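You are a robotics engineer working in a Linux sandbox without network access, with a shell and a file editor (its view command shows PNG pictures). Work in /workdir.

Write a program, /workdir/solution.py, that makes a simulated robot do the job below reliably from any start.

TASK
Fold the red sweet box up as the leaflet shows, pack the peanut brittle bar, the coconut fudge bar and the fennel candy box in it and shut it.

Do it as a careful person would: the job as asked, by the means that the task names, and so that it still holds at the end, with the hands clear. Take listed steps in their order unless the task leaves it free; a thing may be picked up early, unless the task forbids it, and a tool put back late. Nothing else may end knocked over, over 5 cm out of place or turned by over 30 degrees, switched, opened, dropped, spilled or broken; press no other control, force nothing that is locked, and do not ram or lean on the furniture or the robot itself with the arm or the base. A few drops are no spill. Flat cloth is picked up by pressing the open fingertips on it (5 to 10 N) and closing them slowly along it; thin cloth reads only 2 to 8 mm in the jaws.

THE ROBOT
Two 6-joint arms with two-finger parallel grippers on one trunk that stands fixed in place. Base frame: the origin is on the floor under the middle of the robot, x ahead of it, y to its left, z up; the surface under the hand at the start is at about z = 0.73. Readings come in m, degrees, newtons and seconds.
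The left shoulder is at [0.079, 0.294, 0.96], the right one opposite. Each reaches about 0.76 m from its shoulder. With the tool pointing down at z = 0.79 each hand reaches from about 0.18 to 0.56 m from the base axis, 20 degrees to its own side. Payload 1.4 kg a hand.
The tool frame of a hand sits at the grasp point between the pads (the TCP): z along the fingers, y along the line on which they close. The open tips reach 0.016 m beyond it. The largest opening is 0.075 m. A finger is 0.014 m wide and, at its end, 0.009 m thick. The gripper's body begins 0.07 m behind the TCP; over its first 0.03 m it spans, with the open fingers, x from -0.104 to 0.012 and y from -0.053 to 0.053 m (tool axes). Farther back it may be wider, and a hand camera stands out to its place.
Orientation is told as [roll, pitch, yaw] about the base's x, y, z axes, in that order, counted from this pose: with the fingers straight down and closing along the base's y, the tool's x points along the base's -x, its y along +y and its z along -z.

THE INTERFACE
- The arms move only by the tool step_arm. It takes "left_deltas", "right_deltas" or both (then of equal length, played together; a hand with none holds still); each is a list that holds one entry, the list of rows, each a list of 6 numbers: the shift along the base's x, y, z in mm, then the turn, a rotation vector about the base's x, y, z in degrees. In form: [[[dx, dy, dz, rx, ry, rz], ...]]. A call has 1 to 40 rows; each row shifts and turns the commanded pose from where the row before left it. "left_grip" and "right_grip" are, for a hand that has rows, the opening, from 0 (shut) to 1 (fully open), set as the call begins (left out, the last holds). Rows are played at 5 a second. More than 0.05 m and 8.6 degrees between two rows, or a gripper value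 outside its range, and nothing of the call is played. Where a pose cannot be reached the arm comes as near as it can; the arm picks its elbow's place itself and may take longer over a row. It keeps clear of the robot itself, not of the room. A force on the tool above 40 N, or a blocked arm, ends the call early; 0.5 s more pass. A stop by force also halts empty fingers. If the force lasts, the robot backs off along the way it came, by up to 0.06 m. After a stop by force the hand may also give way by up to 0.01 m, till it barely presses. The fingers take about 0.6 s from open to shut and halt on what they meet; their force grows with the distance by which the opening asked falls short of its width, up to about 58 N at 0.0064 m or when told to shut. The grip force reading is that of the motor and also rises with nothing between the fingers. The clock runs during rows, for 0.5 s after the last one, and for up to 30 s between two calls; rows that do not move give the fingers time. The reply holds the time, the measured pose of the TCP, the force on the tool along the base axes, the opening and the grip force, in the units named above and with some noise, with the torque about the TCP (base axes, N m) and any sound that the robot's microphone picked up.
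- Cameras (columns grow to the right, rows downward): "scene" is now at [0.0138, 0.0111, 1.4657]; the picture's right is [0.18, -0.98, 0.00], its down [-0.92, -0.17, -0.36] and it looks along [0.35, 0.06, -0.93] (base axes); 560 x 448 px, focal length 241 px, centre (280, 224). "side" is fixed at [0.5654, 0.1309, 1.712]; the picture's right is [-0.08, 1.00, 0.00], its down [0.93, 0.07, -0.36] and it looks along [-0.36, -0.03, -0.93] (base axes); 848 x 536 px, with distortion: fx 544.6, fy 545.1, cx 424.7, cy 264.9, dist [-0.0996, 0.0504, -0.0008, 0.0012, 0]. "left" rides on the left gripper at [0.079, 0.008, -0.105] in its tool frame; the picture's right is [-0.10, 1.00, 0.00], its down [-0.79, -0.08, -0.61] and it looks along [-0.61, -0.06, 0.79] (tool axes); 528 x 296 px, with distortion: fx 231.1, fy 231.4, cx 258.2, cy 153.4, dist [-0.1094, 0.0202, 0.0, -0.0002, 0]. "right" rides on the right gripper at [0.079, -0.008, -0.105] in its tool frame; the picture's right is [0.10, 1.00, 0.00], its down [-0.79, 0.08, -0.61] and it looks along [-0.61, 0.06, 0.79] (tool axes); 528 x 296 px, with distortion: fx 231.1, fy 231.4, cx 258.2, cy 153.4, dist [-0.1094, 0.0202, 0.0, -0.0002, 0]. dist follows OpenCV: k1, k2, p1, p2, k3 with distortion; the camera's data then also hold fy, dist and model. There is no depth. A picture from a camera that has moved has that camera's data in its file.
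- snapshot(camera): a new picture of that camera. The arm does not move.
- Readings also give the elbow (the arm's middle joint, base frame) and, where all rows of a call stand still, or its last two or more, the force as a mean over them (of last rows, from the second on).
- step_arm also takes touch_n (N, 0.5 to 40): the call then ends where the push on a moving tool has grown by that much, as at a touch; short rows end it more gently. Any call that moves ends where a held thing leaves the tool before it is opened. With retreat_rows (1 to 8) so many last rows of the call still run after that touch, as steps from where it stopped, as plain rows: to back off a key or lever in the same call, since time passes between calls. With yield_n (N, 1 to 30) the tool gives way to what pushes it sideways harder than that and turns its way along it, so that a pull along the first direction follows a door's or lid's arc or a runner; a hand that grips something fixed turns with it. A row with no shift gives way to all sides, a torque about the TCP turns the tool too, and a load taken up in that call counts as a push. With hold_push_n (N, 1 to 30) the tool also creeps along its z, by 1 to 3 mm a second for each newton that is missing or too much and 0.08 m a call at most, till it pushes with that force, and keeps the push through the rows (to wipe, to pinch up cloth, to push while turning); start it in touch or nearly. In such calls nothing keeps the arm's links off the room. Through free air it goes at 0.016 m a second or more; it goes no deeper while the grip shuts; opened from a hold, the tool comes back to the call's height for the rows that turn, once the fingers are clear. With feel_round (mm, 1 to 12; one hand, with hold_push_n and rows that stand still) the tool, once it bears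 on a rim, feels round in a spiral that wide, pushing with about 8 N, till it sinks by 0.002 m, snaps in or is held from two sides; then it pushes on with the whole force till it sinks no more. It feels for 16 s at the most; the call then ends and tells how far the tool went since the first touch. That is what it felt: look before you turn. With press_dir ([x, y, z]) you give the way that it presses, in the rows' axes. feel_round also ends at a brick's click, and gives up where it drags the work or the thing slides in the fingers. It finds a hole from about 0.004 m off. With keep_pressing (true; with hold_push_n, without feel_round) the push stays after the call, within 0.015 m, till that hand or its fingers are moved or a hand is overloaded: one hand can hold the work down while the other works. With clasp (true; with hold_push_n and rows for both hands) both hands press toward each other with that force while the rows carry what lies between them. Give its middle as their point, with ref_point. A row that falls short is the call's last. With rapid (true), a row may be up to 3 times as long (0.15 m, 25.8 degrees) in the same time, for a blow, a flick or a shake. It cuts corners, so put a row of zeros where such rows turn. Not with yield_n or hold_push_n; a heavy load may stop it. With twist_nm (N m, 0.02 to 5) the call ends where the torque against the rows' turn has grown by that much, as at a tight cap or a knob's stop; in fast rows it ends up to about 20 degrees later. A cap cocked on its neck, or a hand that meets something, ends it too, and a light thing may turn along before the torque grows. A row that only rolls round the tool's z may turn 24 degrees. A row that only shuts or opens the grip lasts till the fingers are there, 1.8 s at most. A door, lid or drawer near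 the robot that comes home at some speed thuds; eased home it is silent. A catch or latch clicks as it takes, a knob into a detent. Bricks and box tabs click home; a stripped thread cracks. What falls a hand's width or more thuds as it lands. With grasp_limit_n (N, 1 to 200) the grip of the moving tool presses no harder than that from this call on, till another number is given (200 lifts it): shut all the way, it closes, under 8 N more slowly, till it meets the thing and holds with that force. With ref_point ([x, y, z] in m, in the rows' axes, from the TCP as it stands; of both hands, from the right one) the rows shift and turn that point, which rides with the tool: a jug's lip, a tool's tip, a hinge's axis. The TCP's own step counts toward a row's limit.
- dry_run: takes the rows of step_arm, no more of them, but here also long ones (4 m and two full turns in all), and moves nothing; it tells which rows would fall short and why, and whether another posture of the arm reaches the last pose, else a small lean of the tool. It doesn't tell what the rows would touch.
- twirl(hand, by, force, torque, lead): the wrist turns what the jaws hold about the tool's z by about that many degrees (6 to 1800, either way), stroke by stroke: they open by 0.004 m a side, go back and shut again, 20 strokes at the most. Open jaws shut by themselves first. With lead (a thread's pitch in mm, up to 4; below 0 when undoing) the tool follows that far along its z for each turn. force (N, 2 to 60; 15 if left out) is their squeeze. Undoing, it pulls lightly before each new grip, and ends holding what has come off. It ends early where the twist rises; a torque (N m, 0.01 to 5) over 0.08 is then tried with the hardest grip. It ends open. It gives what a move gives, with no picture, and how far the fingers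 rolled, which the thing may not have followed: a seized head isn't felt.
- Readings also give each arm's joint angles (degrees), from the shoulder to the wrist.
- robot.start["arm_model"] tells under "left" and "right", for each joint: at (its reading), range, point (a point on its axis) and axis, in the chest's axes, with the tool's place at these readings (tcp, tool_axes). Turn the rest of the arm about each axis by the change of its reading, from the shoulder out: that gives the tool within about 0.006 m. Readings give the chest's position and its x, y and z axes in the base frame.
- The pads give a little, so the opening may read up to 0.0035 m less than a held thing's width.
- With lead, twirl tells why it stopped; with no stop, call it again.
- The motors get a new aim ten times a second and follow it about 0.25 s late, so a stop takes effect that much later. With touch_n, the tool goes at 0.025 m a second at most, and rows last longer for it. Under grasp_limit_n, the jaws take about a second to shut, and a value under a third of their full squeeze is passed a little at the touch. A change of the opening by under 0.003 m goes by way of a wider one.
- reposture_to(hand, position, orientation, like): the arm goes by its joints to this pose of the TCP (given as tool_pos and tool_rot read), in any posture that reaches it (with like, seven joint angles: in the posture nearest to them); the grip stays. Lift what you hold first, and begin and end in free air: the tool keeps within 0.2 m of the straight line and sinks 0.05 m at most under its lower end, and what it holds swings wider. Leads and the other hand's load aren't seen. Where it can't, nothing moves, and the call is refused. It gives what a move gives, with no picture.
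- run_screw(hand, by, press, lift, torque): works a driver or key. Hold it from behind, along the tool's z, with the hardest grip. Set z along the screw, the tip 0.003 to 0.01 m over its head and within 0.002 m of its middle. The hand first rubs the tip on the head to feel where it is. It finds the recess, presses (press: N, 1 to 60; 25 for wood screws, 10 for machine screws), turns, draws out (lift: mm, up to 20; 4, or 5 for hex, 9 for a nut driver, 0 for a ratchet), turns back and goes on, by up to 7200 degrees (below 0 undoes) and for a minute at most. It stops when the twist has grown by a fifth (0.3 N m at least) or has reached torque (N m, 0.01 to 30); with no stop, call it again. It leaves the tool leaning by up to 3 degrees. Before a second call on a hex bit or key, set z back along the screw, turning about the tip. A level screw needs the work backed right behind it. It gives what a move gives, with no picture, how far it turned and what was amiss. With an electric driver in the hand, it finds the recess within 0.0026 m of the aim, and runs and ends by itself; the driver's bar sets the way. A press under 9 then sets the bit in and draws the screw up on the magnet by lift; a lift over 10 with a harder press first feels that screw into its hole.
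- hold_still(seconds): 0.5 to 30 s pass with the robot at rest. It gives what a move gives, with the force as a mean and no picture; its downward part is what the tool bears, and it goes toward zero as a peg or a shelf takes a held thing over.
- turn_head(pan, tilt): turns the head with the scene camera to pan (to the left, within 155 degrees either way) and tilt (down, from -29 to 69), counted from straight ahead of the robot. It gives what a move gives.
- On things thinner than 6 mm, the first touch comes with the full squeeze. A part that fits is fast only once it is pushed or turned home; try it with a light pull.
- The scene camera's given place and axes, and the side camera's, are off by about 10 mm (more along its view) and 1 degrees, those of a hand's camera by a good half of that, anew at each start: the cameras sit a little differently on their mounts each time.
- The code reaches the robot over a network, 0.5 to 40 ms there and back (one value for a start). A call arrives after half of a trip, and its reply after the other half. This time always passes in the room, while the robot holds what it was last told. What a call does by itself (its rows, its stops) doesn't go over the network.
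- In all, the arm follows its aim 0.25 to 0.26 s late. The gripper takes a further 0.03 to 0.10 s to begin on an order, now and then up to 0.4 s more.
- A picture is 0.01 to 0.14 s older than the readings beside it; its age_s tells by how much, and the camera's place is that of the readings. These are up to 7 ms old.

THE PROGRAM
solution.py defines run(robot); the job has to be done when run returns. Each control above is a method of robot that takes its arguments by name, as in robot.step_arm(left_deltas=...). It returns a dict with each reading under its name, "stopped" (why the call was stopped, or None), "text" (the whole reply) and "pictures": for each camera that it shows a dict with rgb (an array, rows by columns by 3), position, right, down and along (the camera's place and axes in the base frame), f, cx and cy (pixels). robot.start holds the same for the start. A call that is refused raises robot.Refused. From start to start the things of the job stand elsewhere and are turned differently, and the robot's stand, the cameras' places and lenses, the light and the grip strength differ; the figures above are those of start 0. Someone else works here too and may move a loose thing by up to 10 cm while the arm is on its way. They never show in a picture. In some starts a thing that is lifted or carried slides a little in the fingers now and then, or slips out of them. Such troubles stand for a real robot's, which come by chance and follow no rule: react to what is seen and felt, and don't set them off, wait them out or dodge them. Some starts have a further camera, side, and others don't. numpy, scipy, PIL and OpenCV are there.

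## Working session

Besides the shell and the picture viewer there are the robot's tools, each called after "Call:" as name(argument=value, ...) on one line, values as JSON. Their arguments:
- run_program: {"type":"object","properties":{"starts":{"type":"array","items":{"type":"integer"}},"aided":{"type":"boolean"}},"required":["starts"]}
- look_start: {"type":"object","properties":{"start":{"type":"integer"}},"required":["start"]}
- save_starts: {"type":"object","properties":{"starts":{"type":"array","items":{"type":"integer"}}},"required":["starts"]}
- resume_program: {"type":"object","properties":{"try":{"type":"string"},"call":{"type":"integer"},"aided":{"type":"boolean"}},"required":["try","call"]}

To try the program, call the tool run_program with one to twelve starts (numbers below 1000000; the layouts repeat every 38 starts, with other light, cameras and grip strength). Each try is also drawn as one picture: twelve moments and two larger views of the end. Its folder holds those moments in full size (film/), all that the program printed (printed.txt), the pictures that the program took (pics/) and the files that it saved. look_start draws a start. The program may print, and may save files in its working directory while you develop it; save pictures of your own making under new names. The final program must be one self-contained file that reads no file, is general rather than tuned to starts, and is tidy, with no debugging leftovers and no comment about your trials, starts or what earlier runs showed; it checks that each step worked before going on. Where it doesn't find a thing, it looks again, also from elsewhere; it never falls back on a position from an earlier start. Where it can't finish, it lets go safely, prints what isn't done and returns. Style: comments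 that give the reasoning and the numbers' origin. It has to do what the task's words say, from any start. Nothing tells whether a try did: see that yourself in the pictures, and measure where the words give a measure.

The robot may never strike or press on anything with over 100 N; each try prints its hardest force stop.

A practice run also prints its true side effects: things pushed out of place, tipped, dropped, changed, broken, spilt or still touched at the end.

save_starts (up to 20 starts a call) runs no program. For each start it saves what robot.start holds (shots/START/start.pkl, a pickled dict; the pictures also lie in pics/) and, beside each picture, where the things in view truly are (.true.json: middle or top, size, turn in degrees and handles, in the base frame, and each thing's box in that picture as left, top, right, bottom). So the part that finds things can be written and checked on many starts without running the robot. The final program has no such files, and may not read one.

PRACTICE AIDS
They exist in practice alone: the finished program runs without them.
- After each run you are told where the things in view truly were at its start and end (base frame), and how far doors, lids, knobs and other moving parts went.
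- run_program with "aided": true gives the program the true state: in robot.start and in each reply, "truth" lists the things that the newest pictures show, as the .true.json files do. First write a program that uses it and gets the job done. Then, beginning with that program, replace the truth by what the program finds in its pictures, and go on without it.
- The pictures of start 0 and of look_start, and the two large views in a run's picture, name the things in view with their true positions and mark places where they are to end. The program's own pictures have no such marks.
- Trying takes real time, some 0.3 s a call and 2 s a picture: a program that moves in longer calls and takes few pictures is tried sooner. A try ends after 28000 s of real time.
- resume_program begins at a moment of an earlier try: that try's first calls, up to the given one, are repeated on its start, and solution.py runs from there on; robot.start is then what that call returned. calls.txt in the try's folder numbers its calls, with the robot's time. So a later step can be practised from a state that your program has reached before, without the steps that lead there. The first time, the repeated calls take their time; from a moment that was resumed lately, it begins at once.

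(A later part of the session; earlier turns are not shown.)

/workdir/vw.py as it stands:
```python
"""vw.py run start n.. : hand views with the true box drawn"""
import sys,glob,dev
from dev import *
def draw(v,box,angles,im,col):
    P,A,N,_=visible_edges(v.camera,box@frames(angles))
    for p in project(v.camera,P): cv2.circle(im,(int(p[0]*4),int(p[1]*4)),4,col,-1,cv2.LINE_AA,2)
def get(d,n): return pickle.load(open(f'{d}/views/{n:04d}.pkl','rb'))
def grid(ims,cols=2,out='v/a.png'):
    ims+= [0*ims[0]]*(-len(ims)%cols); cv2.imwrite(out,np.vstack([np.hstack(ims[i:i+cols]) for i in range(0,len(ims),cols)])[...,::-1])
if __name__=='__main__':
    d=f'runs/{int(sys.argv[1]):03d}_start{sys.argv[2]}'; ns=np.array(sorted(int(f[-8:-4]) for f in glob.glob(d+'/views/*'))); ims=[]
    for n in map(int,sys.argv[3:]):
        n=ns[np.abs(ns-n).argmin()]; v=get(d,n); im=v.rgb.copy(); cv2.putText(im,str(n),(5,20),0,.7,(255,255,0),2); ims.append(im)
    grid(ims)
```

```bash
cd /workdir; cat src/50_sight.py
```

```text
# ---------------------------------------------------------------------------------------------------- pictures

# Only the hand cameras are used: they are the ones that can be tied to the fingertips.
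FOCAL, CENTRE, SIZE = 232, np.array([320, 184]), (640, 368)         # the pictures are redrawn without distortion


def camera_pose(picture):
    left, _, right = np.linalg.svd([picture['right'], picture['down'], picture['along']])
    return frame(*(left @ right), 1000 * np.array(picture['position']) - TABLE * Z)


def project(camera, points):
    local = (points - camera[:3, 3]) @ camera[:3, :3]
    return FOCAL * local[..., :2] / np.maximum(local[..., 2:], 10) + CENTRE


def look_up(image, pixels):
    return image[np.clip(pixels[..., 1] + .5, 0, SIZE[1] - 1).astype(int),
                 np.clip(pixels[..., 0] + .5, 0, SIZE[0] - 1).astype(int)]


def blend(image, pixels):
    return cv2.remap(image, pixels.astype(np.float32), None, cv2.INTER_LINEAR, borderMode=cv2.BORDER_REPLICATE)


def disc(radius):
    return cv2.getStructuringElement(cv2.MORPH_ELLIPSE, (2 * radius + 1, 2 * radius + 1))


def grown(mask, radius):
    return (cv2.dilate if radius > 0 else cv2.erode)(mask.astype(np.uint8), disc(abs(radius))) > 0


def shadow(camera, *parts):
    """The pixels that convex sets of points cover."""
    mask = np.zeros(SIZE[::-1], np.uint8)
    for points in parts:
        points = points[(points - camera[:3, 3]) @ camera[:3, 2] > 10]
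        if len(points) > 2:
            cv2.fillConvexPoly(mask, cv2.convexHull(np.rint(8 * project(camera, points)).astype(np.int32)), 1, shift=3)
    return mask > 0


class View:
    """A picture from a hand, with the state of the arms when it was taken."""

    def __init__(self, hand, picture):
        self.side, self.joints, self.lag, self.width = hand.side, hand.joints, hand.joints - hand.commanded, hand.width
        lens = np.array([[picture['f'], 0, picture['cx'] - .5], [0, picture['fy'], picture['cy'] - .5], [0, 0, 1]])
        ideal = np.array([[FOCAL, 0, CENTRE[0]], [0, FOCAL, CENTRE[1]], [0, 0, 1.]])
        source = cv2.initUndistortRectifyMap(lens, np.array(picture['dist'], float), None, ideal, SIZE, cv2.CV_32FC2)[0]
        self.rgb = cv2.remap(picture['rgb'], source, None, cv2.INTER_CUBIC, borderMode=cv2.BORDER_REPLICATE)
        self.border = ((source < 2) | (source > np.array(picture['rgb'].shape[1::-1]) - 3)).any(-1)
        self.border[[0, -1]] = self.border[:, [0, -1]] = True
        self.other = hand.other.bulk()
        self.develop()
        self.settle(hand)

    def develop(self):
        red, green, _ = np.moveaxis(self.rgb.astype(np.float32), -1, 0)
        self.redness = red - 1.1 * green                    # about nought on the table, the fingers and white paper
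        self.card = cv2.blur(red - 1.8 * green, (3, 3)) > 4         # the orange and pink wrappers are paler than this

    def settle(self, hand):
        """Work out where the camera was and what the robot hid, from the hand's present calibration."""
        self.camera = hand.true(self.joints, self.lag)[0] @ hand.mount
        own = shadow(hand.mount, *hand_parts(self.width)[:3], hand.load)
        self.blind = self.border | grown(own, 3) | grown(shadow(self.camera, *self.other), 4)

    def sees(self, points):
        return ~look_up(self.blind, project(self.camera, points))


def find_edges(image, camera, points, across, reach, floor):
    """How far (in pixels) along each direction the image falls off most sharply, and by what share of its level."""
    steps = np.arange(-reach - 3, reach + 3.1, .5)
    pixel = norm(points - camera[:3, 3]) / FOCAL
    profile = blend(image, project(camera, points[:, None] + across[:, None] * np.outer(pixel, steps)[..., None]))
    drop, steps = profile[:, 2:-6] - profile[:, 6:-2], steps[4:-4]
    share = drop / np.maximum(profile[:, :-8], floor)
    best = (share * np.exp(-(steps / reach) ** 2 / 2)).argmax(1)
    offset = steps[best]
    for _ in range(3):              # the edge is at the middle of the fall
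        weight = np.maximum(drop, 1e-3) ** 3 * np.exp(-((steps - offset[:, None]) / 1.6) ** 4)
        offset = weight @ steps / weight.sum(1)
    return offset, share[np.arange(len(best)), best]


def robust_step(effects, misses, noise, scale, state, spread):
    """The change of a state that best explains the misses, with Cauchy weights and a prior of nought; its covariance."""
    effects, change = effects * spread, np.zeros(len(state))
    for _ in range(5):
        weights = 1 / noise ** 2 / (1 + ((misses - effects @ change) / scale) ** 2)
        normal = effects.T @ (effects * weights[:, None]) + np.eye(len(state))
        change = np.linalg.solve(normal, effects.T @ (weights * misses) - state / spread)
    return change * spread, inv(normal) * np.outer(spread, spread)


def facing(along, sight, outward):
    """Unit vectors square to an edge and to the line of sight, on the outward side."""
    across = unit(np.cross(along, sight))
    return across * np.where(dot(across, outward) < 0, -1, 1)[:, None]


def twist_effects(points, across, centre):
    """How far a shift (mm) and a turn about the centre (degrees) move the points across their edges."""
    return np.hstack([across, np.cross(points - centre, across) * DEG])


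def fit_mount(hand, views):
    """The camera's place in the tool frame, from the outlines of the open fingers. Its given place is 5 mm off."""
    outer = [(4.2, 3.3, 15), (6.4, 6.8, -14), (6, 19.1, -42)]       # ridges of the finger at +y, from its pad's plane
    inner = [(2, .1, 15.1), (-5.2, -.3, 14), (-18.7, 0, 0), (-30.4, .8, -13), (-52.2, 2.1, -38)]
    rows = []
    for side in (1, -1):
        for ridge, outward in ((outer, side), (inner, -side)):
            ridge = (np.array(ridge) + Y * OPEN / 2) * (1, side, 1)
            for a, b in zip(ridge, ridge[1:]):
                count = int(norm(b - a) / 2.5)
                rows += [(a + (b - a) * (i + .5) / count, b - a, Y * outward) for i in range(count)]
    points, along, outward = np.swapaxes(rows, 0, 1)
    across = facing(along, hand.mount[:3, 3] - points, outward)
    dark = -cv2.GaussianBlur(np.mean([np.sqrt(view.rgb + np.float32(4)).sum(-1) for view in views], 0), (0, 0), .8)

    trials = vector(*np.mgrid[-15:16, -15:16, -18:19:3]).reshape(-1, 3) @ hand.mount[:3, :3].T
    inside, outside = (blend(dark, project(hand.mount, points + gap * across + trials[:, None])) for gap in (-.7, .7))
    state = np.r_[trials[np.sqrt(np.maximum(inside - outside, 0)).sum(1).argmax()], 0, 0, 0]
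    for reach in (4, 3, 2.5):
        mount = inv(nudge(state)) @ hand.mount
        offset, fall = find_edges(dark, mount, points, across, reach, 1)
        pixel, good = norm(points - mount[:3, 3]) / FOCAL, fall > .6
        effects = twist_effects(points, across, 0) / pixel[:, None]
        state += robust_step(effects[good], offset[good], .6, .5, state, np.array([6, 6, 6, .45, .45, .45]))[0]
    return inv(nudge(state)) @ hand.mount


# ---------------------------------------------------------------------------------------------------- seeing the box

def card_hits(eye, targets, poses):
    """For each panel and ray: where the ray meets it (0 at the eye, 1 at the ray's target), or infinity."""
    start, flat = put(inv(poses), eye)[:, None], put(inv(poses), targets)
    along = (CARD / 2 - start[..., 2]) / ((flat - start)[..., 2] + 1e-9)
    spots = start + along[..., None] * (flat - start)
    inside = np.array([SHEET.read(outside, spot) < 0 for outside, spot in zip(OUTSIDE, spots)])
    return np.where(inside & (along > 0), along, np.inf)


def visible_edges(camera, poses):
    """Points of the edges that a picture should show, the way out across each, their panels, and whether card lies behind."""
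    own, eye = poses[EDGE_PANELS], camera[:3, 3]
    points = dot(own[:, :3, :3], EDGE_POINTS[:, None]) + own[:, :3, 3]
    up, outward, sight = own[:, :3, 2], dot(own[:, :3, :3], EDGE_NORMALS[:, None]), eye - points
    points = points + up * np.sign(dot(up, sight))[:, None] * CARD / 2
    across, distance = facing(np.cross(up, outward), sight, outward), norm(sight)
    pixel = distance[:, None] / FOCAL
    within = card_hits(eye, points - 1.5 * pixel * across, poses)
    beyond = card_hits(eye, points + (1 + 2 * pixel) * across, poses)
    covered = np.isfinite(within).any(0)
    within[EDGE_PANELS, np.arange(len(points))] = np.inf
    in_front = np.minimum(within, beyond).min(0) > 1 - 5 / distance
    # A cut edge shows the card's pale core, so it can be seen against other panels as well.
    core_shows = EDGE_IS_CUT & (CARD * dot(outward, unit(sight)) > .8 * pixel[:, 0])
    backed_by_card = np.isfinite(beyond).any(0)
    good = covered & in_front & (~backed_by_card | core_shows | (EDGE_IS_CUT & (beyond.min(0) > 1 + 12 / distance)))
    return points[good], across[good], EDGE_PANELS[good], backed_by_card[good]


def crease_effects(poses, points, across, panels):
    """How far a degree at each crease moves the points across their edges."""
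    turns = poses @ CREASES @ inv(poses)
    return dot(put(turns, points), across).T * RIDES_ON[panels] * DEG


def stray_share(views, poses):
    """The share of the box's silhouette in which the views show no red."""
    models = [shadow(view.camera, *map(put, poses, OUTLINES)) & ~view.blind for view in views]
    return sum(grown(model & ~view.card, -2).sum() for model, view in zip(models, views)) / (np.sum(models) + 1)


class Fit:
    """The box's pose and fold angles that best fit the edges in some views, near a guess with the given spreads."""

    def __init__(self, views, box, angles, box_spread, angle_spread=0, slack=(.8, .15), reaches=(10, 6, 4, 2.5, 2)):
        count = len(NAMES)
        # The state: a nudge of the box, the changes of the angles, and a small nudge for each view's own error.
        spread = np.r_[box_spread, angle_spread + np.zeros(count), np.tile(np.repeat(slack, 3), len(views))] + 1e-4
        state, self.guess = np.zeros(len(spread)), angles
        for reach in reaches:
            self.update(box, angles, state)
            rows = [np.zeros((0, len(state) + 3))]
            for number, view in enumerate(views):
                own = slice(6 + count + 6 * number, 12 + count + 6 * number)
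                poses = self.nudged(self.box, state[own]) @ frames(self.angles)
                points, across, panels, on_red = visible_edges(view.camera, poses)
                pixel = norm(points - view.camera[:3, 3]) / FOCAL
                seen = view.sees(points + 2 * pixel[:, None] * across) & view.sees(points - 2 * pixel[:, None] * across)
                if seen.any():
                    points, across, panels, pixel = points[seen], across[seen], panels[seen], pixel[seen]
                    offset, fall = find_edges(view.redness, view.camera, points, across, reach, 25)
                    inward, rise = find_edges(view.redness, view.camera, points, -across, reach, 25)
                    rising = on_red[seen] & (fall < .2) & (rise > fall)      # a shaded panel before a lit one
                    offset, fall = np.where(rising, -inward, offset), np.where(rising, rise, fall)
                    effects = np.zeros((len(points), len(state)))
                    effects[:, :6] = effects[:, own] = twist_effects(points, across, self.box[:3, 3])
                    effects[:, 6:6 + count] = crease_effects(poses, points, across, panels)
                    good = (fall > .15) & view.sees(points + (offset * pixel)[:, None] * across)
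                    rows.append(np.c_[effects, offset * pixel, pixel, good])
            rows = np.vstack(rows)
            effects, misses, pixel, good = rows[:, :-3], rows[:, -3], rows[:, -2], rows[:, -1] > 0
            # Neighbouring points err alike, so each counts as no better than a pixel and a millimetre.
            change, self.covariance = robust_step(effects[good], misses[good], pixel[good] + 1, pixel[good] * reach / 4,
                                                  state, spread)
            state += change
        self.update(box, angles, state)
        matched = good & (np.abs(misses - effects @ change) < .6 * pixel + .7)
        self.matched, self.share = matched.sum(), matched.sum() / max(len(rows), 1)
        self.doubt = np.sqrt(np.diag(self.covariance))[:6 + count]
        telling = (effects[:, 6:6 + count] / pixel[:, None]) ** 2
        self.support = dict(zip(NAMES, matched @ telling / (telling.sum(0) + .05)))     # the same share for each crease
        self.stray = stray_share(views, self.box @ frames(self.angles))
        self.score = self.matched - (~matched).sum() / 3 - 1500 * self.stray
        self.sound = self.share > .62 and self.stray < .015 and self.matched > 50 * len(views)

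    @staticmethod
    def nudged(box, step):
        return moved(nudge(np.r_[0, 0, 0, step[3:]]) @ moved(box, -box[:3, 3]), box[:3, 3] + step[:3])

    def update(self, box, angles, state):
        self.box = self.nudged(box, state[:6])
        self.angles = {name: angles.get(name, 0) + change for name, change in zip(NAMES, state[6:])}
        self.angles['lid'] = min(self.angles['lid'], 93)        # then it lies on the side walls


def search_box(views, angles, place, reach, turn):
    """Rough poses, within reach and turn of a place, at which the silhouette has red inside and none outside; best first."""
    images = [cv2.GaussianBlur(np.where(view.card, 1., -1) * ~view.blind, (0, 0), 2) for view in views]

    def scan(centre, step, count, yaws):
        offsets = step * vector(*np.mgrid[-count:count + 1, -count:count + 1], 0).reshape(-1, 3)
        for yaw in yaws:
            scores = 0
            for view, image in zip(views, images):
                points, across, _, on_red = visible_edges(view.camera, lying(*centre + Z * yaw) @ frames(angles))
                points, across = points[~on_red][::3] + offsets[:, None], across[~on_red][::3] * (2 + step / 1.5)
                scores = scores + sum(weight * look_up(image, project(view.camera, points + side * across)).sum(1)
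                                      for side, weight in ((-1, 1), (1, -.7)))
            yield scores.max(), *(centre + offsets[scores.argmax()] + Z * yaw)

    rough = np.array(list(scan(place, 14, int(reach / 14), np.arange(-turn, turn + 1, 8))))
    peaks = rough[(rough[:, 0] >= np.roll(rough[:, 0], 1)) & (rough[:, 0] >= np.roll(rough[:, 0], -1))]
    fine = [max(scan(peak[1:], 3.5, 5, np.arange(-8, 9, 2))) for peak in peaks[np.argsort(-peaks[:, 0])[:4]]]
    return [lying(*place) for _, *place in sorted(fine, reverse=True)]


# ---------------------------------------------------------------------------------------------------- table and sweets

FLOOR = Grid((-100, -800), (1000, 800), 4)
# Size and hue of the sweets, the longest first. Hue is the direction of the colour defined below.
SWEETS = {'peanut brittle bar': ((105, 42, 16), -52), 'coconut fudge bar': ((90, 44, 17), 22),
          'fennel candy box': ((70, 46, 18), -135)}


def colours(view, blur=3):
    """log(red / green) and log(blue / green): less the table's, that is free of shadows and colour casts."""
    logs = np.log(cv2.blur(view.rgb.astype(np.float32), (blur, blur)) + 2)
    return logs[..., [0, 2]] - logs[..., 1:2]


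def wrapper(name, view, tint, in_box):
    """The pixels that have the colour of a sweet's wrapper. Blur makes a colour paler, but keeps its hue."""
    colour = colours(view) - tint - (.1 * in_box, 0)        # the light in the box is redder
    hue = wrap(atan2(colour[..., 1], colour[..., 0]) - SWEETS[name][1])
    card = colour[..., 0] > .65 if in_box else grown(view.card, 3)
    return (np.abs(hue) < 32 - 4 * in_box) & (norm(colour) > .2) & ~card & ~view.blind


def on_floor(views, images, height=0):
    """The mean of the images over the views that see each cell of the table."""
    total, count = 0, 1e-3
    for view, image in zip(views, images):
        pixels = project(view.camera, FLOOR.points + Z * height)
        seen = ~look_up(view.blind, pixels) & (norm(FLOOR.points - view.camera[:3, 3]) < 700)
        total, count = total + seen * look_up(image, pixels), count + seen
    return total / count


def peaks_of(values, blur, count):
    """Places of the highest hills in a map of the table."""
    values = cv2.GaussianBlur(values, (0, 0), blur / FLOOR.cell)
    tops = (values == cv2.dilate(values, disc(5))) & (values > .3 * values.max())
    return FLOOR.points[tops][np.argsort(-values[tops])[:count]]


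def footprint(name, margin=0):
    length, width, _ = SWEETS[name][0]
    return vector([-1, 1, 1, -1], [-1, -1, 1, 1], 0) * (length / 2 + margin, width / 2 + margin, 0)


def solid(name):
    return np.vstack([footprint(name), footprint(name) + Z * SWEETS[name][0][2]])


def sweet_distance(name, pose, points):
    size = np.array(SWEETS[name][0])
    return norm(np.maximum(np.abs(put(inv(pose), points) - Z * size / 2) - size / 2, 0))


def hulls(mask):
    """Convex hulls of a mask's patches: once with small gaps closed, once with gaps as wide as a label."""
    for patches in (grown(grown(mask, 3), -3), grown(grown(grown(grown(mask, -1), 1), 15), -15)):
        for outline in cv2.findContours(patches.astype(np.uint8), cv2.RETR_EXTERNAL, cv2.CHAIN_APPROX_SIMPLE)[0]:
            yield cv2.convexHull(outline)[:, 0]


def find_sweet(name, views, tints, base=0):
    """Where a sweet may lie, base mm over the table: pairs of a doubt in mm and a pose, the best first.

    The wrapper's colour runs round the label, so the hull of a patch of that colour is the sweet's silhouette.
    In the box, only the top face keeps its colour.
    """
    shape = solid(name)[4 if base else 0:] + base * Z
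    (length, width, _), found = SWEETS[name][0], []
    ways = vector(cos(np.arange(0, 360, 10)), sin(np.arange(0, 360, 10))).T
    for view in views:
        eye = view.camera[:3, 3]
        for hull in hulls(wrapper(name, view, tints[view.side], base > 0)):
            rays = unit(np.c_[(hull - CENTRE) / FOCAL, np.ones(len(hull))]) @ view.camera[:3, :3].T
            if rays[:, 2].max() > -.3:                      # too slanting a sight
                continue
            spots = eye + rays * (shape[:, 2].mean() - eye[2]) / rays[:, 2:]
            centre, sides, yaw = cv2.minAreaRect(spots[:, :2].astype(np.float32))
            if not .6 < sides[0] * sides[1] / length / width < 3.5:
                continue
            pixel, extents = norm(spots.mean(0) - eye) / FOCAL, (hull @ ways).max(0)

            def misses(place):
                seen = project(view.camera, put(lying(*place), shape))
                return pixel * ((seen @ ways).max(0) - extents)

            fit = min((least_squares(misses, (*centre, yaw + turn), loss='soft_l1', max_nfev=15) for turn in (0, 90)),
                      key=lambda fit: fit.cost)
            if np.abs(fit.fun).mean() < 2 + pixel:
                found.append((np.abs(fit.fun).mean() + 2 * pixel, moved(lying(*fit.x), base * Z)))
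    return sorted(found, key=lambda option: option[0])


class Room:
    """Where the table is, and how far it is from there to anything that stands on it or behind it."""

    def __init__(self):
        self.free = 450 - norm(FLOOR.points)            # until it has been seen: nothing tall stands this near
        self.table = self.posts = self.free
        self.ahead = X                                  # square to the table's near edge

    def survey(self, views, tints, own, shoulder):
        """The job's own things, given as convex sets of points, hide free table."""
        bare = [(norm(colours(view, 5) - tints[view.side]) < .07) | grown(shadow(view.camera, *own), 3) for view in views]
        known = FLOOR.fill(*map(hull_of, own))
        table = grown(grown((on_floor(views, bare) > .3) | grown(known, 3), 1), -3)
        pieces = cv2.connectedComponents(table.astype(np.uint8))[1]
        table = grown(pieces == np.bincount(pieces[known & table]).argmax(), 2)
        pieces = cv2.connectedComponents((~table).astype(np.uint8))[1]
        table |= np.bincount(pieces.ravel())[pieces] < 45           # specks under 3 cm across
        # The near edge is the longest straight piece of the rim by the robot. On this side of it there is nothing to hit.
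        rim, normals = FLOOR.points[table & ~grown(table, -1) & ~grown(known, 5)], put(rz(np.arange(-70, 71)), X)
        steps = np.arange(100, 420, 2)
        votes = (np.abs((normals @ rim.T)[:, None] - steps[:, None]) < 6).sum(-1)
        turn, step = np.unravel_index(votes.argmax(), votes.shape)
        self.ahead = normals[turn]
        beyond, leftward = FLOOR.points @ self.ahead - steps[step], (FLOOR.points - shoulder) @ np.cross(Z, self.ahead)
        robot = (np.abs(FLOOR.points) < (200, 460, 1)).all(-1)
        things = ~table & ~robot & ((beyond > 20) | (norm(FLOOR.points) > 590))
        wide = grown(grown(things, -10), 16)
        self.posts = FLOOR.distance(things & ~wide)
        # The table's left end meets a wall. Parts of that look like table, so it is taken where it seems nearest.
        ends = [leftward[things & wide & (np.abs(beyond - line) < 4) & (leftward > 0)].min(initial=800)
                for line in range(30, 250, 10)]
        wall = leftward > max(np.percentile(ends, 15), 130)
        self.table = -FLOOR.distance(table & ~wall & (beyond > 0))
        self.free = FLOOR.distance(things | wall)

    def clearance(self, points):
        """Wide things ahead are leaflets, which lean back. Slim ones stand upright, and count as 150 mm tall."""
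        height = points[..., 2]
        return np.minimum(FLOOR.read(self.free, points - .35 * height[..., None] * self.ahead),
                          np.hypot(FLOOR.read(self.posts, points), np.maximum(height - 150, 0)))
```

```bash
cd /workdir; cat dev.py fake.py ff.sh t80.py t81.py
```

```text
"""Development hooks: logging, truth, pickled state."""
import sys,os,pickle,time,traceback,json,glob
sys.path.insert(0,'/workdir')
import built as B
from built import *
np.set_printoptions(precision=1,suppress=True,linewidth=220)
TRUTH={'front':'front wall','back':'back wall','lid':'lid','flap':'tuck flap'}
for n,w in (('','right'),('left ','left')): TRUTH.update({n+'front ear':w+' front ear',n+'back ear':w+' back ear',n+'outer':w+' outer wall',n+'top':w+' wall top',n+'inner':w+' inner wall',n+'wing':w+' lid wing'})
class D: n=0; truth={}; clock=0; log=None; shown={}; verbose=True
def log(*a):
    if D.log is None: D.log=open('log.txt','a')
    print(D.n,f'{D.clock:.0f}s',*a,file=D.log,flush=True)
def take(r):
    for t in r.get('truth') or []: D.truth[t['name'].replace('red sweet box ','')]=dict(t,n=D.n)
    D.clock=r.get('clock',D.clock)
def true_box(T=None):
    T=T or D.truth; t=T['red sweet box']; y=t['yaw']; L,R=T.get('left outer wall'),T.get('right outer wall')
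    if L and R and L.get('n')==R.get('n')==t.get('n'):
        d=np.array(R['centre'])-L['centre']; y2=atan2(d[1],d[0])
        if abs(wrap(y2-y))<.7: y=y2
    return lying(t['centre'][0]*1000,t['centre'][1]*1000,y)@shift(-Y*59*(1-cos(t['tilt'])))
def true_angles(T=None): T=T or D.truth; return {k:T[n]['now'] for k,n in TRUTH.items() if n in T}|{'base':T['red sweet box']['tilt']}
def true_sweet(n,T=None): t=(T or D.truth)[n]; return lying(t['centre'][0]*1000,t['centre'][1]*1000,t['yaw'])
def state(job):
    return dict(job={k:v for k,v in job.__dict__.items() if k not in ('robot','hands')},hands={s:{k:v for k,v in h.__dict__.items() if k!='job'} for s,h in job.hands.items()},n=D.n,truth=dict(D.truth))
def save(job,tag=''):
    os.makedirs('st',exist_ok=True); pickle.dump(state(job),open(f'st/{D.n:04d}{tag}.pkl','wb'))
def load(path,robot=None):
    S=pickle.load(open(path,'rb')); job=Job.__new__(Job); job.__dict__.update(S['job']); job.robot=robot; job.hands={}
    for s,d in S['hands'].items(): h=Hand.__new__(Hand); h.__dict__.update(d); h.job=job; job.hands[s]=h
    D.n=S['n']; D.truth=S['truth']
    if robot:
        take(robot.start)
        for h in job.hands.values(): h.read(robot.start)
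    return job
def _slim(self):
    d={k:v for k,v in self.__dict__.items() if k not in ('redness','card','rgb','patches')}; d['png']=cv2.imencode('.png',self.rgb)[1]; return d
def _fat(self,d):
    self.__dict__.update(d); self.rgb=cv2.imdecode(d['png'],1); del self.png; self.develop()
View.__getstate__=_slim; View.__setstate__=_fat
def hook(cls,name):
    def deco(f):
        old=getattr(cls,name); setattr(cls,name,lambda *a,**k:f(old,*a,**k)); return f
    return deco
@hook(Job,'call')
def _(old,job,control,**k):
    r=old(job,control,**k); D.n+=1; take(r)
    if control=='dry_run':
        if 'fall short' in r['text']: log('DRY',r['text'][:150])
        return r
    odd={k:v for k,v in r.items() if not any(k.endswith(e) for e in ('stopped','text','clock','_pos','_rot','_force','mean force','_torque','_width','angles','_elbow','z of','chest position','chest axes','tilt','truth','pictures','so far','taken'))}
    if odd or r.get('stopped'): log('NOTE',r.get('stopped') or '',odd)
    return r
@hook(Hand,'snap')
def _(old,hand):
    v=old(hand); v.n=D.n; v.truth=dict(D.truth); os.makedirs('views',exist_ok=True); pickle.dump(v,open(f'views/{D.n:04d}.pkl','wb')); return v
def changes():
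    now={k:round(v) for k,v in true_angles().items()}; ch={k:v for k,v in now.items() if abs(v-D.shown.get(k,0))>1}; D.shown={**D.shown,**ch}
    return ' '.join(f"{k.replace('left ','L').replace(' ','')}={v}" for k,v in ch.items())
@hook(Hand,'go')
def _(old,hand,*a,**k):
    f=sys._getframe(2)
    while f.f_code.co_name in ('move','go','_','<lambda>','approach'): f=f.f_back
    r=old(hand,*a,**k)
    if D.verbose:
        job=hand.job; s=f'{f.f_code.co_name}:{f.f_lineno} {hand.name[0]}'; pt=hand.point if hand.force.any() else TIP; e=put(hand.pose(),pt)-put(hand.aim,pt)
        if job.box is not None:
            M=(job.box@hand.mirror)[:3,:3].T; s+=f' {np.rint(put(hand.here(),put(hand.flip,pt))).astype(int)} err{np.rint(M@e).astype(int)}{np.rint(difference(hand.here(),hand.there())[3:]).astype(int)} F{M@hand.force}'
        s+=f' w{hand.width:.1f} {changes()}'+(f' R{norm(np.array(r[hand.name+"_force"])):.0f}' if norm(hand.force)>10 else '')
        if D.G is not None: d=place_of(inv(job.box)@D.G@true_box()); s+=f" | box{d} t{D.truth['red sweet box']['tilt']}"
        log(s)
    return r
def main(f):
    def run(robot):
        take(robot.start); t0=time.time()
        try: f(robot)
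        except Exception as e:
            log(traceback.format_exc()); print('EXC',D.n,repr(e),traceback.format_exc().split('\n')[-4].strip())
        print('calls',D.n,'clock',round(D.clock),'real',round(time.time()-t0),'cpu',round(time.process_time()))
    return run
# ---- aided tracking: log the tracker's error, fall back on the truth when it is wrong
D.G=None; D.aid=False; D.troubles=0; D.most=6; D.until=1e9
class Enough(Exception): pass
def errors(box,angles,G,T=None):
    tb=G@true_box(T); ta=true_angles(T); d=place_of(inv(tb)@box); e={k:angles[k]-v for k,v in ta.items()}
    for n in ('','left '):
        if n+'inner' in e and n+'top' in e: e[n+'inner']+=e[n+'top']; e[n+'top']/=4
    return d,e,tb,ta
@hook(Job,'survey')
def _(old,job):
    old(job)
    if 'red sweet box' in D.truth:
        D.G=job.G=job.box@inv(true_box()); log('SURVEY',place_of(D.G),[(n[:6],place_of(inv(D.G@true_sweet(n))@p)) for n,p in job.sweets.items() if n in D.truth])
    save(job,'survey')
@hook(Job,'track')
def _(old,job,views):
    os.makedirs('looks',exist_ok=True); t=time.process_time()
    pickle.dump(dict(box=job.box,angles=job.angles,outcomes=job.outcomes,locked=list(job.locked),packed={n:job.sweets[n] for n in job.packed},views=[v.n for v in views],truth=dict(D.truth),G=D.G,
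        hold={s:(h.holding,h.pose()) for s,h in job.hands.items()}),open(f'looks/{D.n:04d}.pkl','wb'))
    fit=old(job,views); s='LOOK '+(f"{len(views)}v {fit.matched} {fit.share:.2f} {fit.stray:.3f} {'' if fit.sound else 'UNSOUND '}cpu{time.process_time()-t:.1f} ")
    if D.G is None:
        log(s,*( [place_of(fit.box)+(0,0,90),' '.join(f"{k.replace('left ','L').replace(' ','')}={v:.0f}" for k,v in fit.angles.items() if abs(v)>3)] if fit else [])); return fit
    T={k:t for k,t in D.truth.items() if t['n']>=views[0].n-1 or k=='red sweet box'}
    d,e,tb,ta=errors(fit.box if fit else job.box,fit.angles if fit else job.angles,D.G,T); bad={k:round(v) for k,v in e.items() if abs(v)>3.5}
    wrong=fit.sound and (max([abs(v) for v in e.values()]+[0])>8 or norm(d[:2])>6 or abs(d[2])>2.5)
    log(s,place_of(tb)+(0,0,90),'err',d,bad,'WRONG' if wrong else '')
    if wrong and D.aid:
        fit.box=tb; fit.angles={**job.angles,**ta}
    return fit
@hook(Job,'recover')
def _(old,job):
    if sys.exc_info()[0]:
        log('TROUBLE',repr(sys.exc_info()[1]),[f'{f.name}:{f.lineno}' for f in traceback.extract_tb(sys.exc_info()[2]) if f.name not in ('_','<lambda>')][1:]); D.troubles+=1
        if D.troubles>D.most: raise Enough('troubles')
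    old(job)
def traced(name,after):
    f=getattr(B,name)
    def g(*a,**k): r=f(*a,**k); after(r,*a); return r
    setattr(B,name,g)
traced('best_place',lambda r,job,*a:log('PLACE',r[0]+(0,0,90),r[1].hand.name,rate(job,r[0][None],r[1],*a[1:])))
def _persist(job,reached,step,tries,old=B.persist):
    name=getattr(step,'func',step).__name__.replace('<lambda>','survey')+str(getattr(step,'args',(0,))[1:]).replace(',)',')').replace(' ','').replace("'",''); log('STAGE',name); n=[0]
    def counted():
        n[0]+=1; log('TRY',name,n[0]); D.job=job
        if D.clock>D.until: raise Enough('clock')
        if n[0]>D.tries.get(name.split('(')[0],5): raise Enough('tries '+name)
        if job.tints: save(job)
        step()
    ok=old(job,reached,counted,tries); D.report.append(f"{name.replace('fold_','')[:14]}:{n[0]}{'' if ok else '!'}"); return ok
D.tries={'fold_front':20,'fold_side':12,'fold_back':8,'pack':6,'shut_lid':6}
B.persist=_persist; D.report=[]
B.print=lambda *a:log('PRINT',*a)
def whole(robot):
    try: B.run(robot)
    finally: print(' '.join(D.report),'troubles',D.troubles)
"""Kinematic smoke test: python3 fake.py survey_dir [x y dir]"""
import sys; sys.path.insert(0,'/workdir')
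import built as B, pickle, glob, time, collections
from built import *
import dev
from dev import hook,D
D.verbose=False; dev.log=lambda *a:None; B.print=print; dev.save=lambda *a:None
np.set_printoptions(precision=0,suppress=True,linewidth=200)
job=dev.load(glob.glob(sys.argv[1]+'/st/*survey.pkl')[0]); G=job.box@inv(dev.true_box())
job.outcomes=[]; job.swept=FLOOR.fill(); job.moves=[]; job.awkward=[]; job.clicks=0; job.done=[]; job.fresh=True; job.locked=[]; job.packed=[]
for n in SWEETS:
    if job.sweets[n] is None: job.sweets[n]=G@dev.true_sweet(n)
if len(sys.argv)>4: x,y,d=map(float,sys.argv[2:5]); job.box=lying(x,y,d-90)
v=pickle.load(open(sorted(glob.glob(sys.argv[1]+'/views/*.pkl'))[0],'rb'))
for h in job.hands.values(): h.low[2]=17; h.holding=None; h.listed=[0]*7; h.blind=v.border|shadow(h.mount,*hand_parts(OPEN)[:3])
import t35
_,views=t35.get(sys.argv[1]); job.room.survey(views,job.tints,[put(G@dev.true_box(),o) for o in OUTLINES]+[put(p,solid(n)) for n,p in job.sweets.items()],job.hands[LEFT].pivots[0])
if '088' in sys.argv[1]:
    job.room.free=np.maximum(job.room.free,FLOOR.distance(~FLOOR.fill(vector([150,620,620,150],[-300,-300,480,480],0))) if 0 else -FLOOR.distance(FLOOR.fill(vector([0,560,560,0],[-300,-300,480,480],0)))); job.room.table=np.maximum(job.room.table,-FLOOR.distance(FLOOR.fill(vector([170,560,560,170],[-300,-300,480,480],0))))
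class S: t=0; pics=0; worst=collections.defaultdict(lambda:np.full(6,99.))
def who():
    f=sys._getframe(2); names=[]
    while f: names.append(f.f_code.co_name); f=f.f_back
    return [n for n in names if n not in ('move','go','_','<lambda>','call','approach','bend','<module>','persist')]
def call(job,control,**k):
    if control=='hold_still': S.t+=k['seconds']
    if control=='step_arm':
        for h in job.hands.values():
            if h.name+'_deltas' in k:
                S.t+=.5+.2*len(k[h.name+'_deltas'][0]); h.joints=h.planned; h.reported=h.forward(h.joints)[0]; w=who()
                if h.name+'_grip' in k:
                    h.width=75*k[h.name+'_grip']
                    if h.width==0: h.width={'play':66,'shut_jaws':2.3,'hold':2.3,'transfer':42,'press_tabs':9}.get(w[0],0)
                c=h.clearances(h.joints[None],h.width)[0][0]; key=w[0]+' '+h.name[0]; S.worst[key]=(c[3]<-5 and print('        tight',key,put(h.aim,TIP),place_of(job.box)) or 0)+np.minimum(S.worst[key],np.r_[c,h.margin(h.joints)])
    if who()[0]=='press_tabs': job.clicks=2*len(job.locked)+2
    return {'stopped':None,'text':'','heard':'click'}
Job.call=call
def snap(h): S.pics+=1; return None
Hand.snap=snap
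class F: pass
def track(job,views): f=F(); f.box=job.box; f.angles=job.angles; f.sound=True; f.doubt=np.zeros(23); return f
Job.track=track
Job.spot=lambda job,name: job.look_at(job.sweets[name][:3,3],job.free_hands())
B.find_sweet=lambda *a:[]
@hook(Job,'expect')
def _(old,job,a,*b):
    if a.get('back')==13: a['back']=20
    if 92 in a.values(): a['back']=72
    old(job,a,*b)
def traced(name):
    f=getattr(B,name)
    def g(*a,**k):
        r=f(*a,**k)
        if name=='best_place': print('      place',r[0]+(0,0,90),r[1].hand.name,rate(job,r[0][None],r[1],*a[2:]).round(1))
        if name=='shove': print('      shoved to',place_of(job.box)+(0,0,90))
        if name=='transfer': print('      moved',a[1],place_of(a[3]))
        return r
    setattr(B,name,g)
for n in ('best_place','shove','transfer'): traced(n)
def _do(job,name,old=B.draw_out): old(job,name); job.sweets[name]=moved(job.sweets[name],45*unit(vector(400,.7*job.sweets[name][1,3],0)-job.sweets[name][:3,3])); print('drawn',name)
B.draw_out=_do
import traceback
@hook(Job,'recover')
def _(old,job):
    print('   at',[f'{f.name}:{f.lineno}' for f in traceback.extract_tb(sys.exc_info()[2])][1:]); S.t+=0; S.bad=getattr(S,'bad',0)+1
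    if S.bad>1: sys.exit()
    old(job)
for what,*rest in stages(job):
    t=time.process_time(); ok=persist(job,*rest); print(what,ok,'sim',round(S.t),'pics',S.pics,'cpu',round(time.process_time()-t,1))
    if not ok or ('-s' in sys.argv and 'lock' in what): break
if '-w' in sys.argv:
    for k,v in S.worst.items(): print(k,v)
#!/bin/bash
# ff.sh run starts... : fake runs, two at a time
r=$1; shift
printf "%s\n" "$@" | xargs -P2 -I{} sh -c "OMP_NUM_THREADS=1 timeout 400 python3 fake.py runs/${r}_start{} $FF > f{}.txt 2>&1"
for s in "$@"; do echo "== $s"; cat f$s.txt | sed -E 's/ +/ /g; s/\.[0-9]+//g; s/\. / /g; s/\.\]/]/g; s/ True sim.*//' | tr '\n' ';' | sed -E 's/fold in the //g; s/ place //g; s/ brittle bar| fudge bar| candy box//g'; echo; done
"""t80.py run start name n.. : wrapper masks"""
import sys,dev,glob
from dev import *
from vw import get,grid
d=f'runs/{int(sys.argv[1]):03d}_start{sys.argv[2]}'; name=[n for n in SWEETS if n.startswith(sys.argv[3])][0]
job=load(sorted(glob.glob(d+'/st/*'))[-1]); ns=np.array(sorted(int(f[-8:-4]) for f in glob.glob(d+'/views/*'))); ims=[]
for n in map(int,sys.argv[4:]):
    n=ns[np.abs(ns-n).argmin()]; v=get(d,n); im=v.rgb.copy()
    tp=job.G@true_sweet(name,v.truth); z=v.truth[name]['centre'][2]*1000-730
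    m=wrapper(name,v,job.tints[v.side],False); im2=im.copy(); im2[m]=(0,255,255); im2[v.card]=(255,0,0); im2[v.blind]//=3
    c=project(v.camera,tp[:3,3]).astype(int); c=np.clip(c,(80,60),(560,308))
    crop=lambda a:cv2.resize(a[c[1]-60:c[1]+60,c[0]-80:c[0]+80],None,fx=2,fy=2,interpolation=cv2.INTER_NEAREST)
    a=np.hstack([crop(im),crop(im2)]); cv2.putText(a,str(n),(5,20),0,.7,(255,255,0),2); ims.append(a)
    print(n,place_of(tp),round(z),[(round(s,1),place_of(p)) for s,p in find_sweet(name,[v],job.tints)[:2]],job.tints[v.side].round(2).tolist())
grid(ims)
import dev,glob,sys
from dev import *
def at_(d,n): return load([f for f in sorted(glob.glob(d+'/st/*')) if int(f.split('/')[-1][:4])<=n][-1])
for d,n,name,side in (('runs/097_start34',726,'peanut brittle bar',LEFT),('runs/097_start31',736,'peanut brittle bar',RIGHT),('runs/097_start17',9999,'',0)):
    if not name: break
    job=at_(d,n); hand=job.hands[side]; job.sweets[name]=job.G@true_sweet(name); print(place_of(job.box),place_of(job.sweets[name]),{k:round(v) for k,v in job.angles.items() if k in('back','lid','flap','wing')})
    goal=shift(vector(0,-4,job.stack_height()+1))
    for turn in (0,180):
        c=choose_grasp(job,name,[hand],job.box@goal@rz(turn))
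        if not c: continue
        cost,_,g=c; print(turn,cost,'z axis',(goal@rz(turn)@g)[:3,2].round(2).tolist(),'x axis',(goal@rz(turn)@g)[:3,0].round(2).tolist())
        for up in (0,25,50,85,100):
            p=moved(job.box@goal@rz(turn)@g,up*Z); j=hand.inverse(p); L=hand.links(j)
            loc=put(inv(job.box),L)
            print(' ',up,[round(job.card_distance(put(p,q)).min()) for q in hand_parts(64)],card_distance(loc,job.angles).round().tolist(),loc[4].round(),loc[6].round())
```

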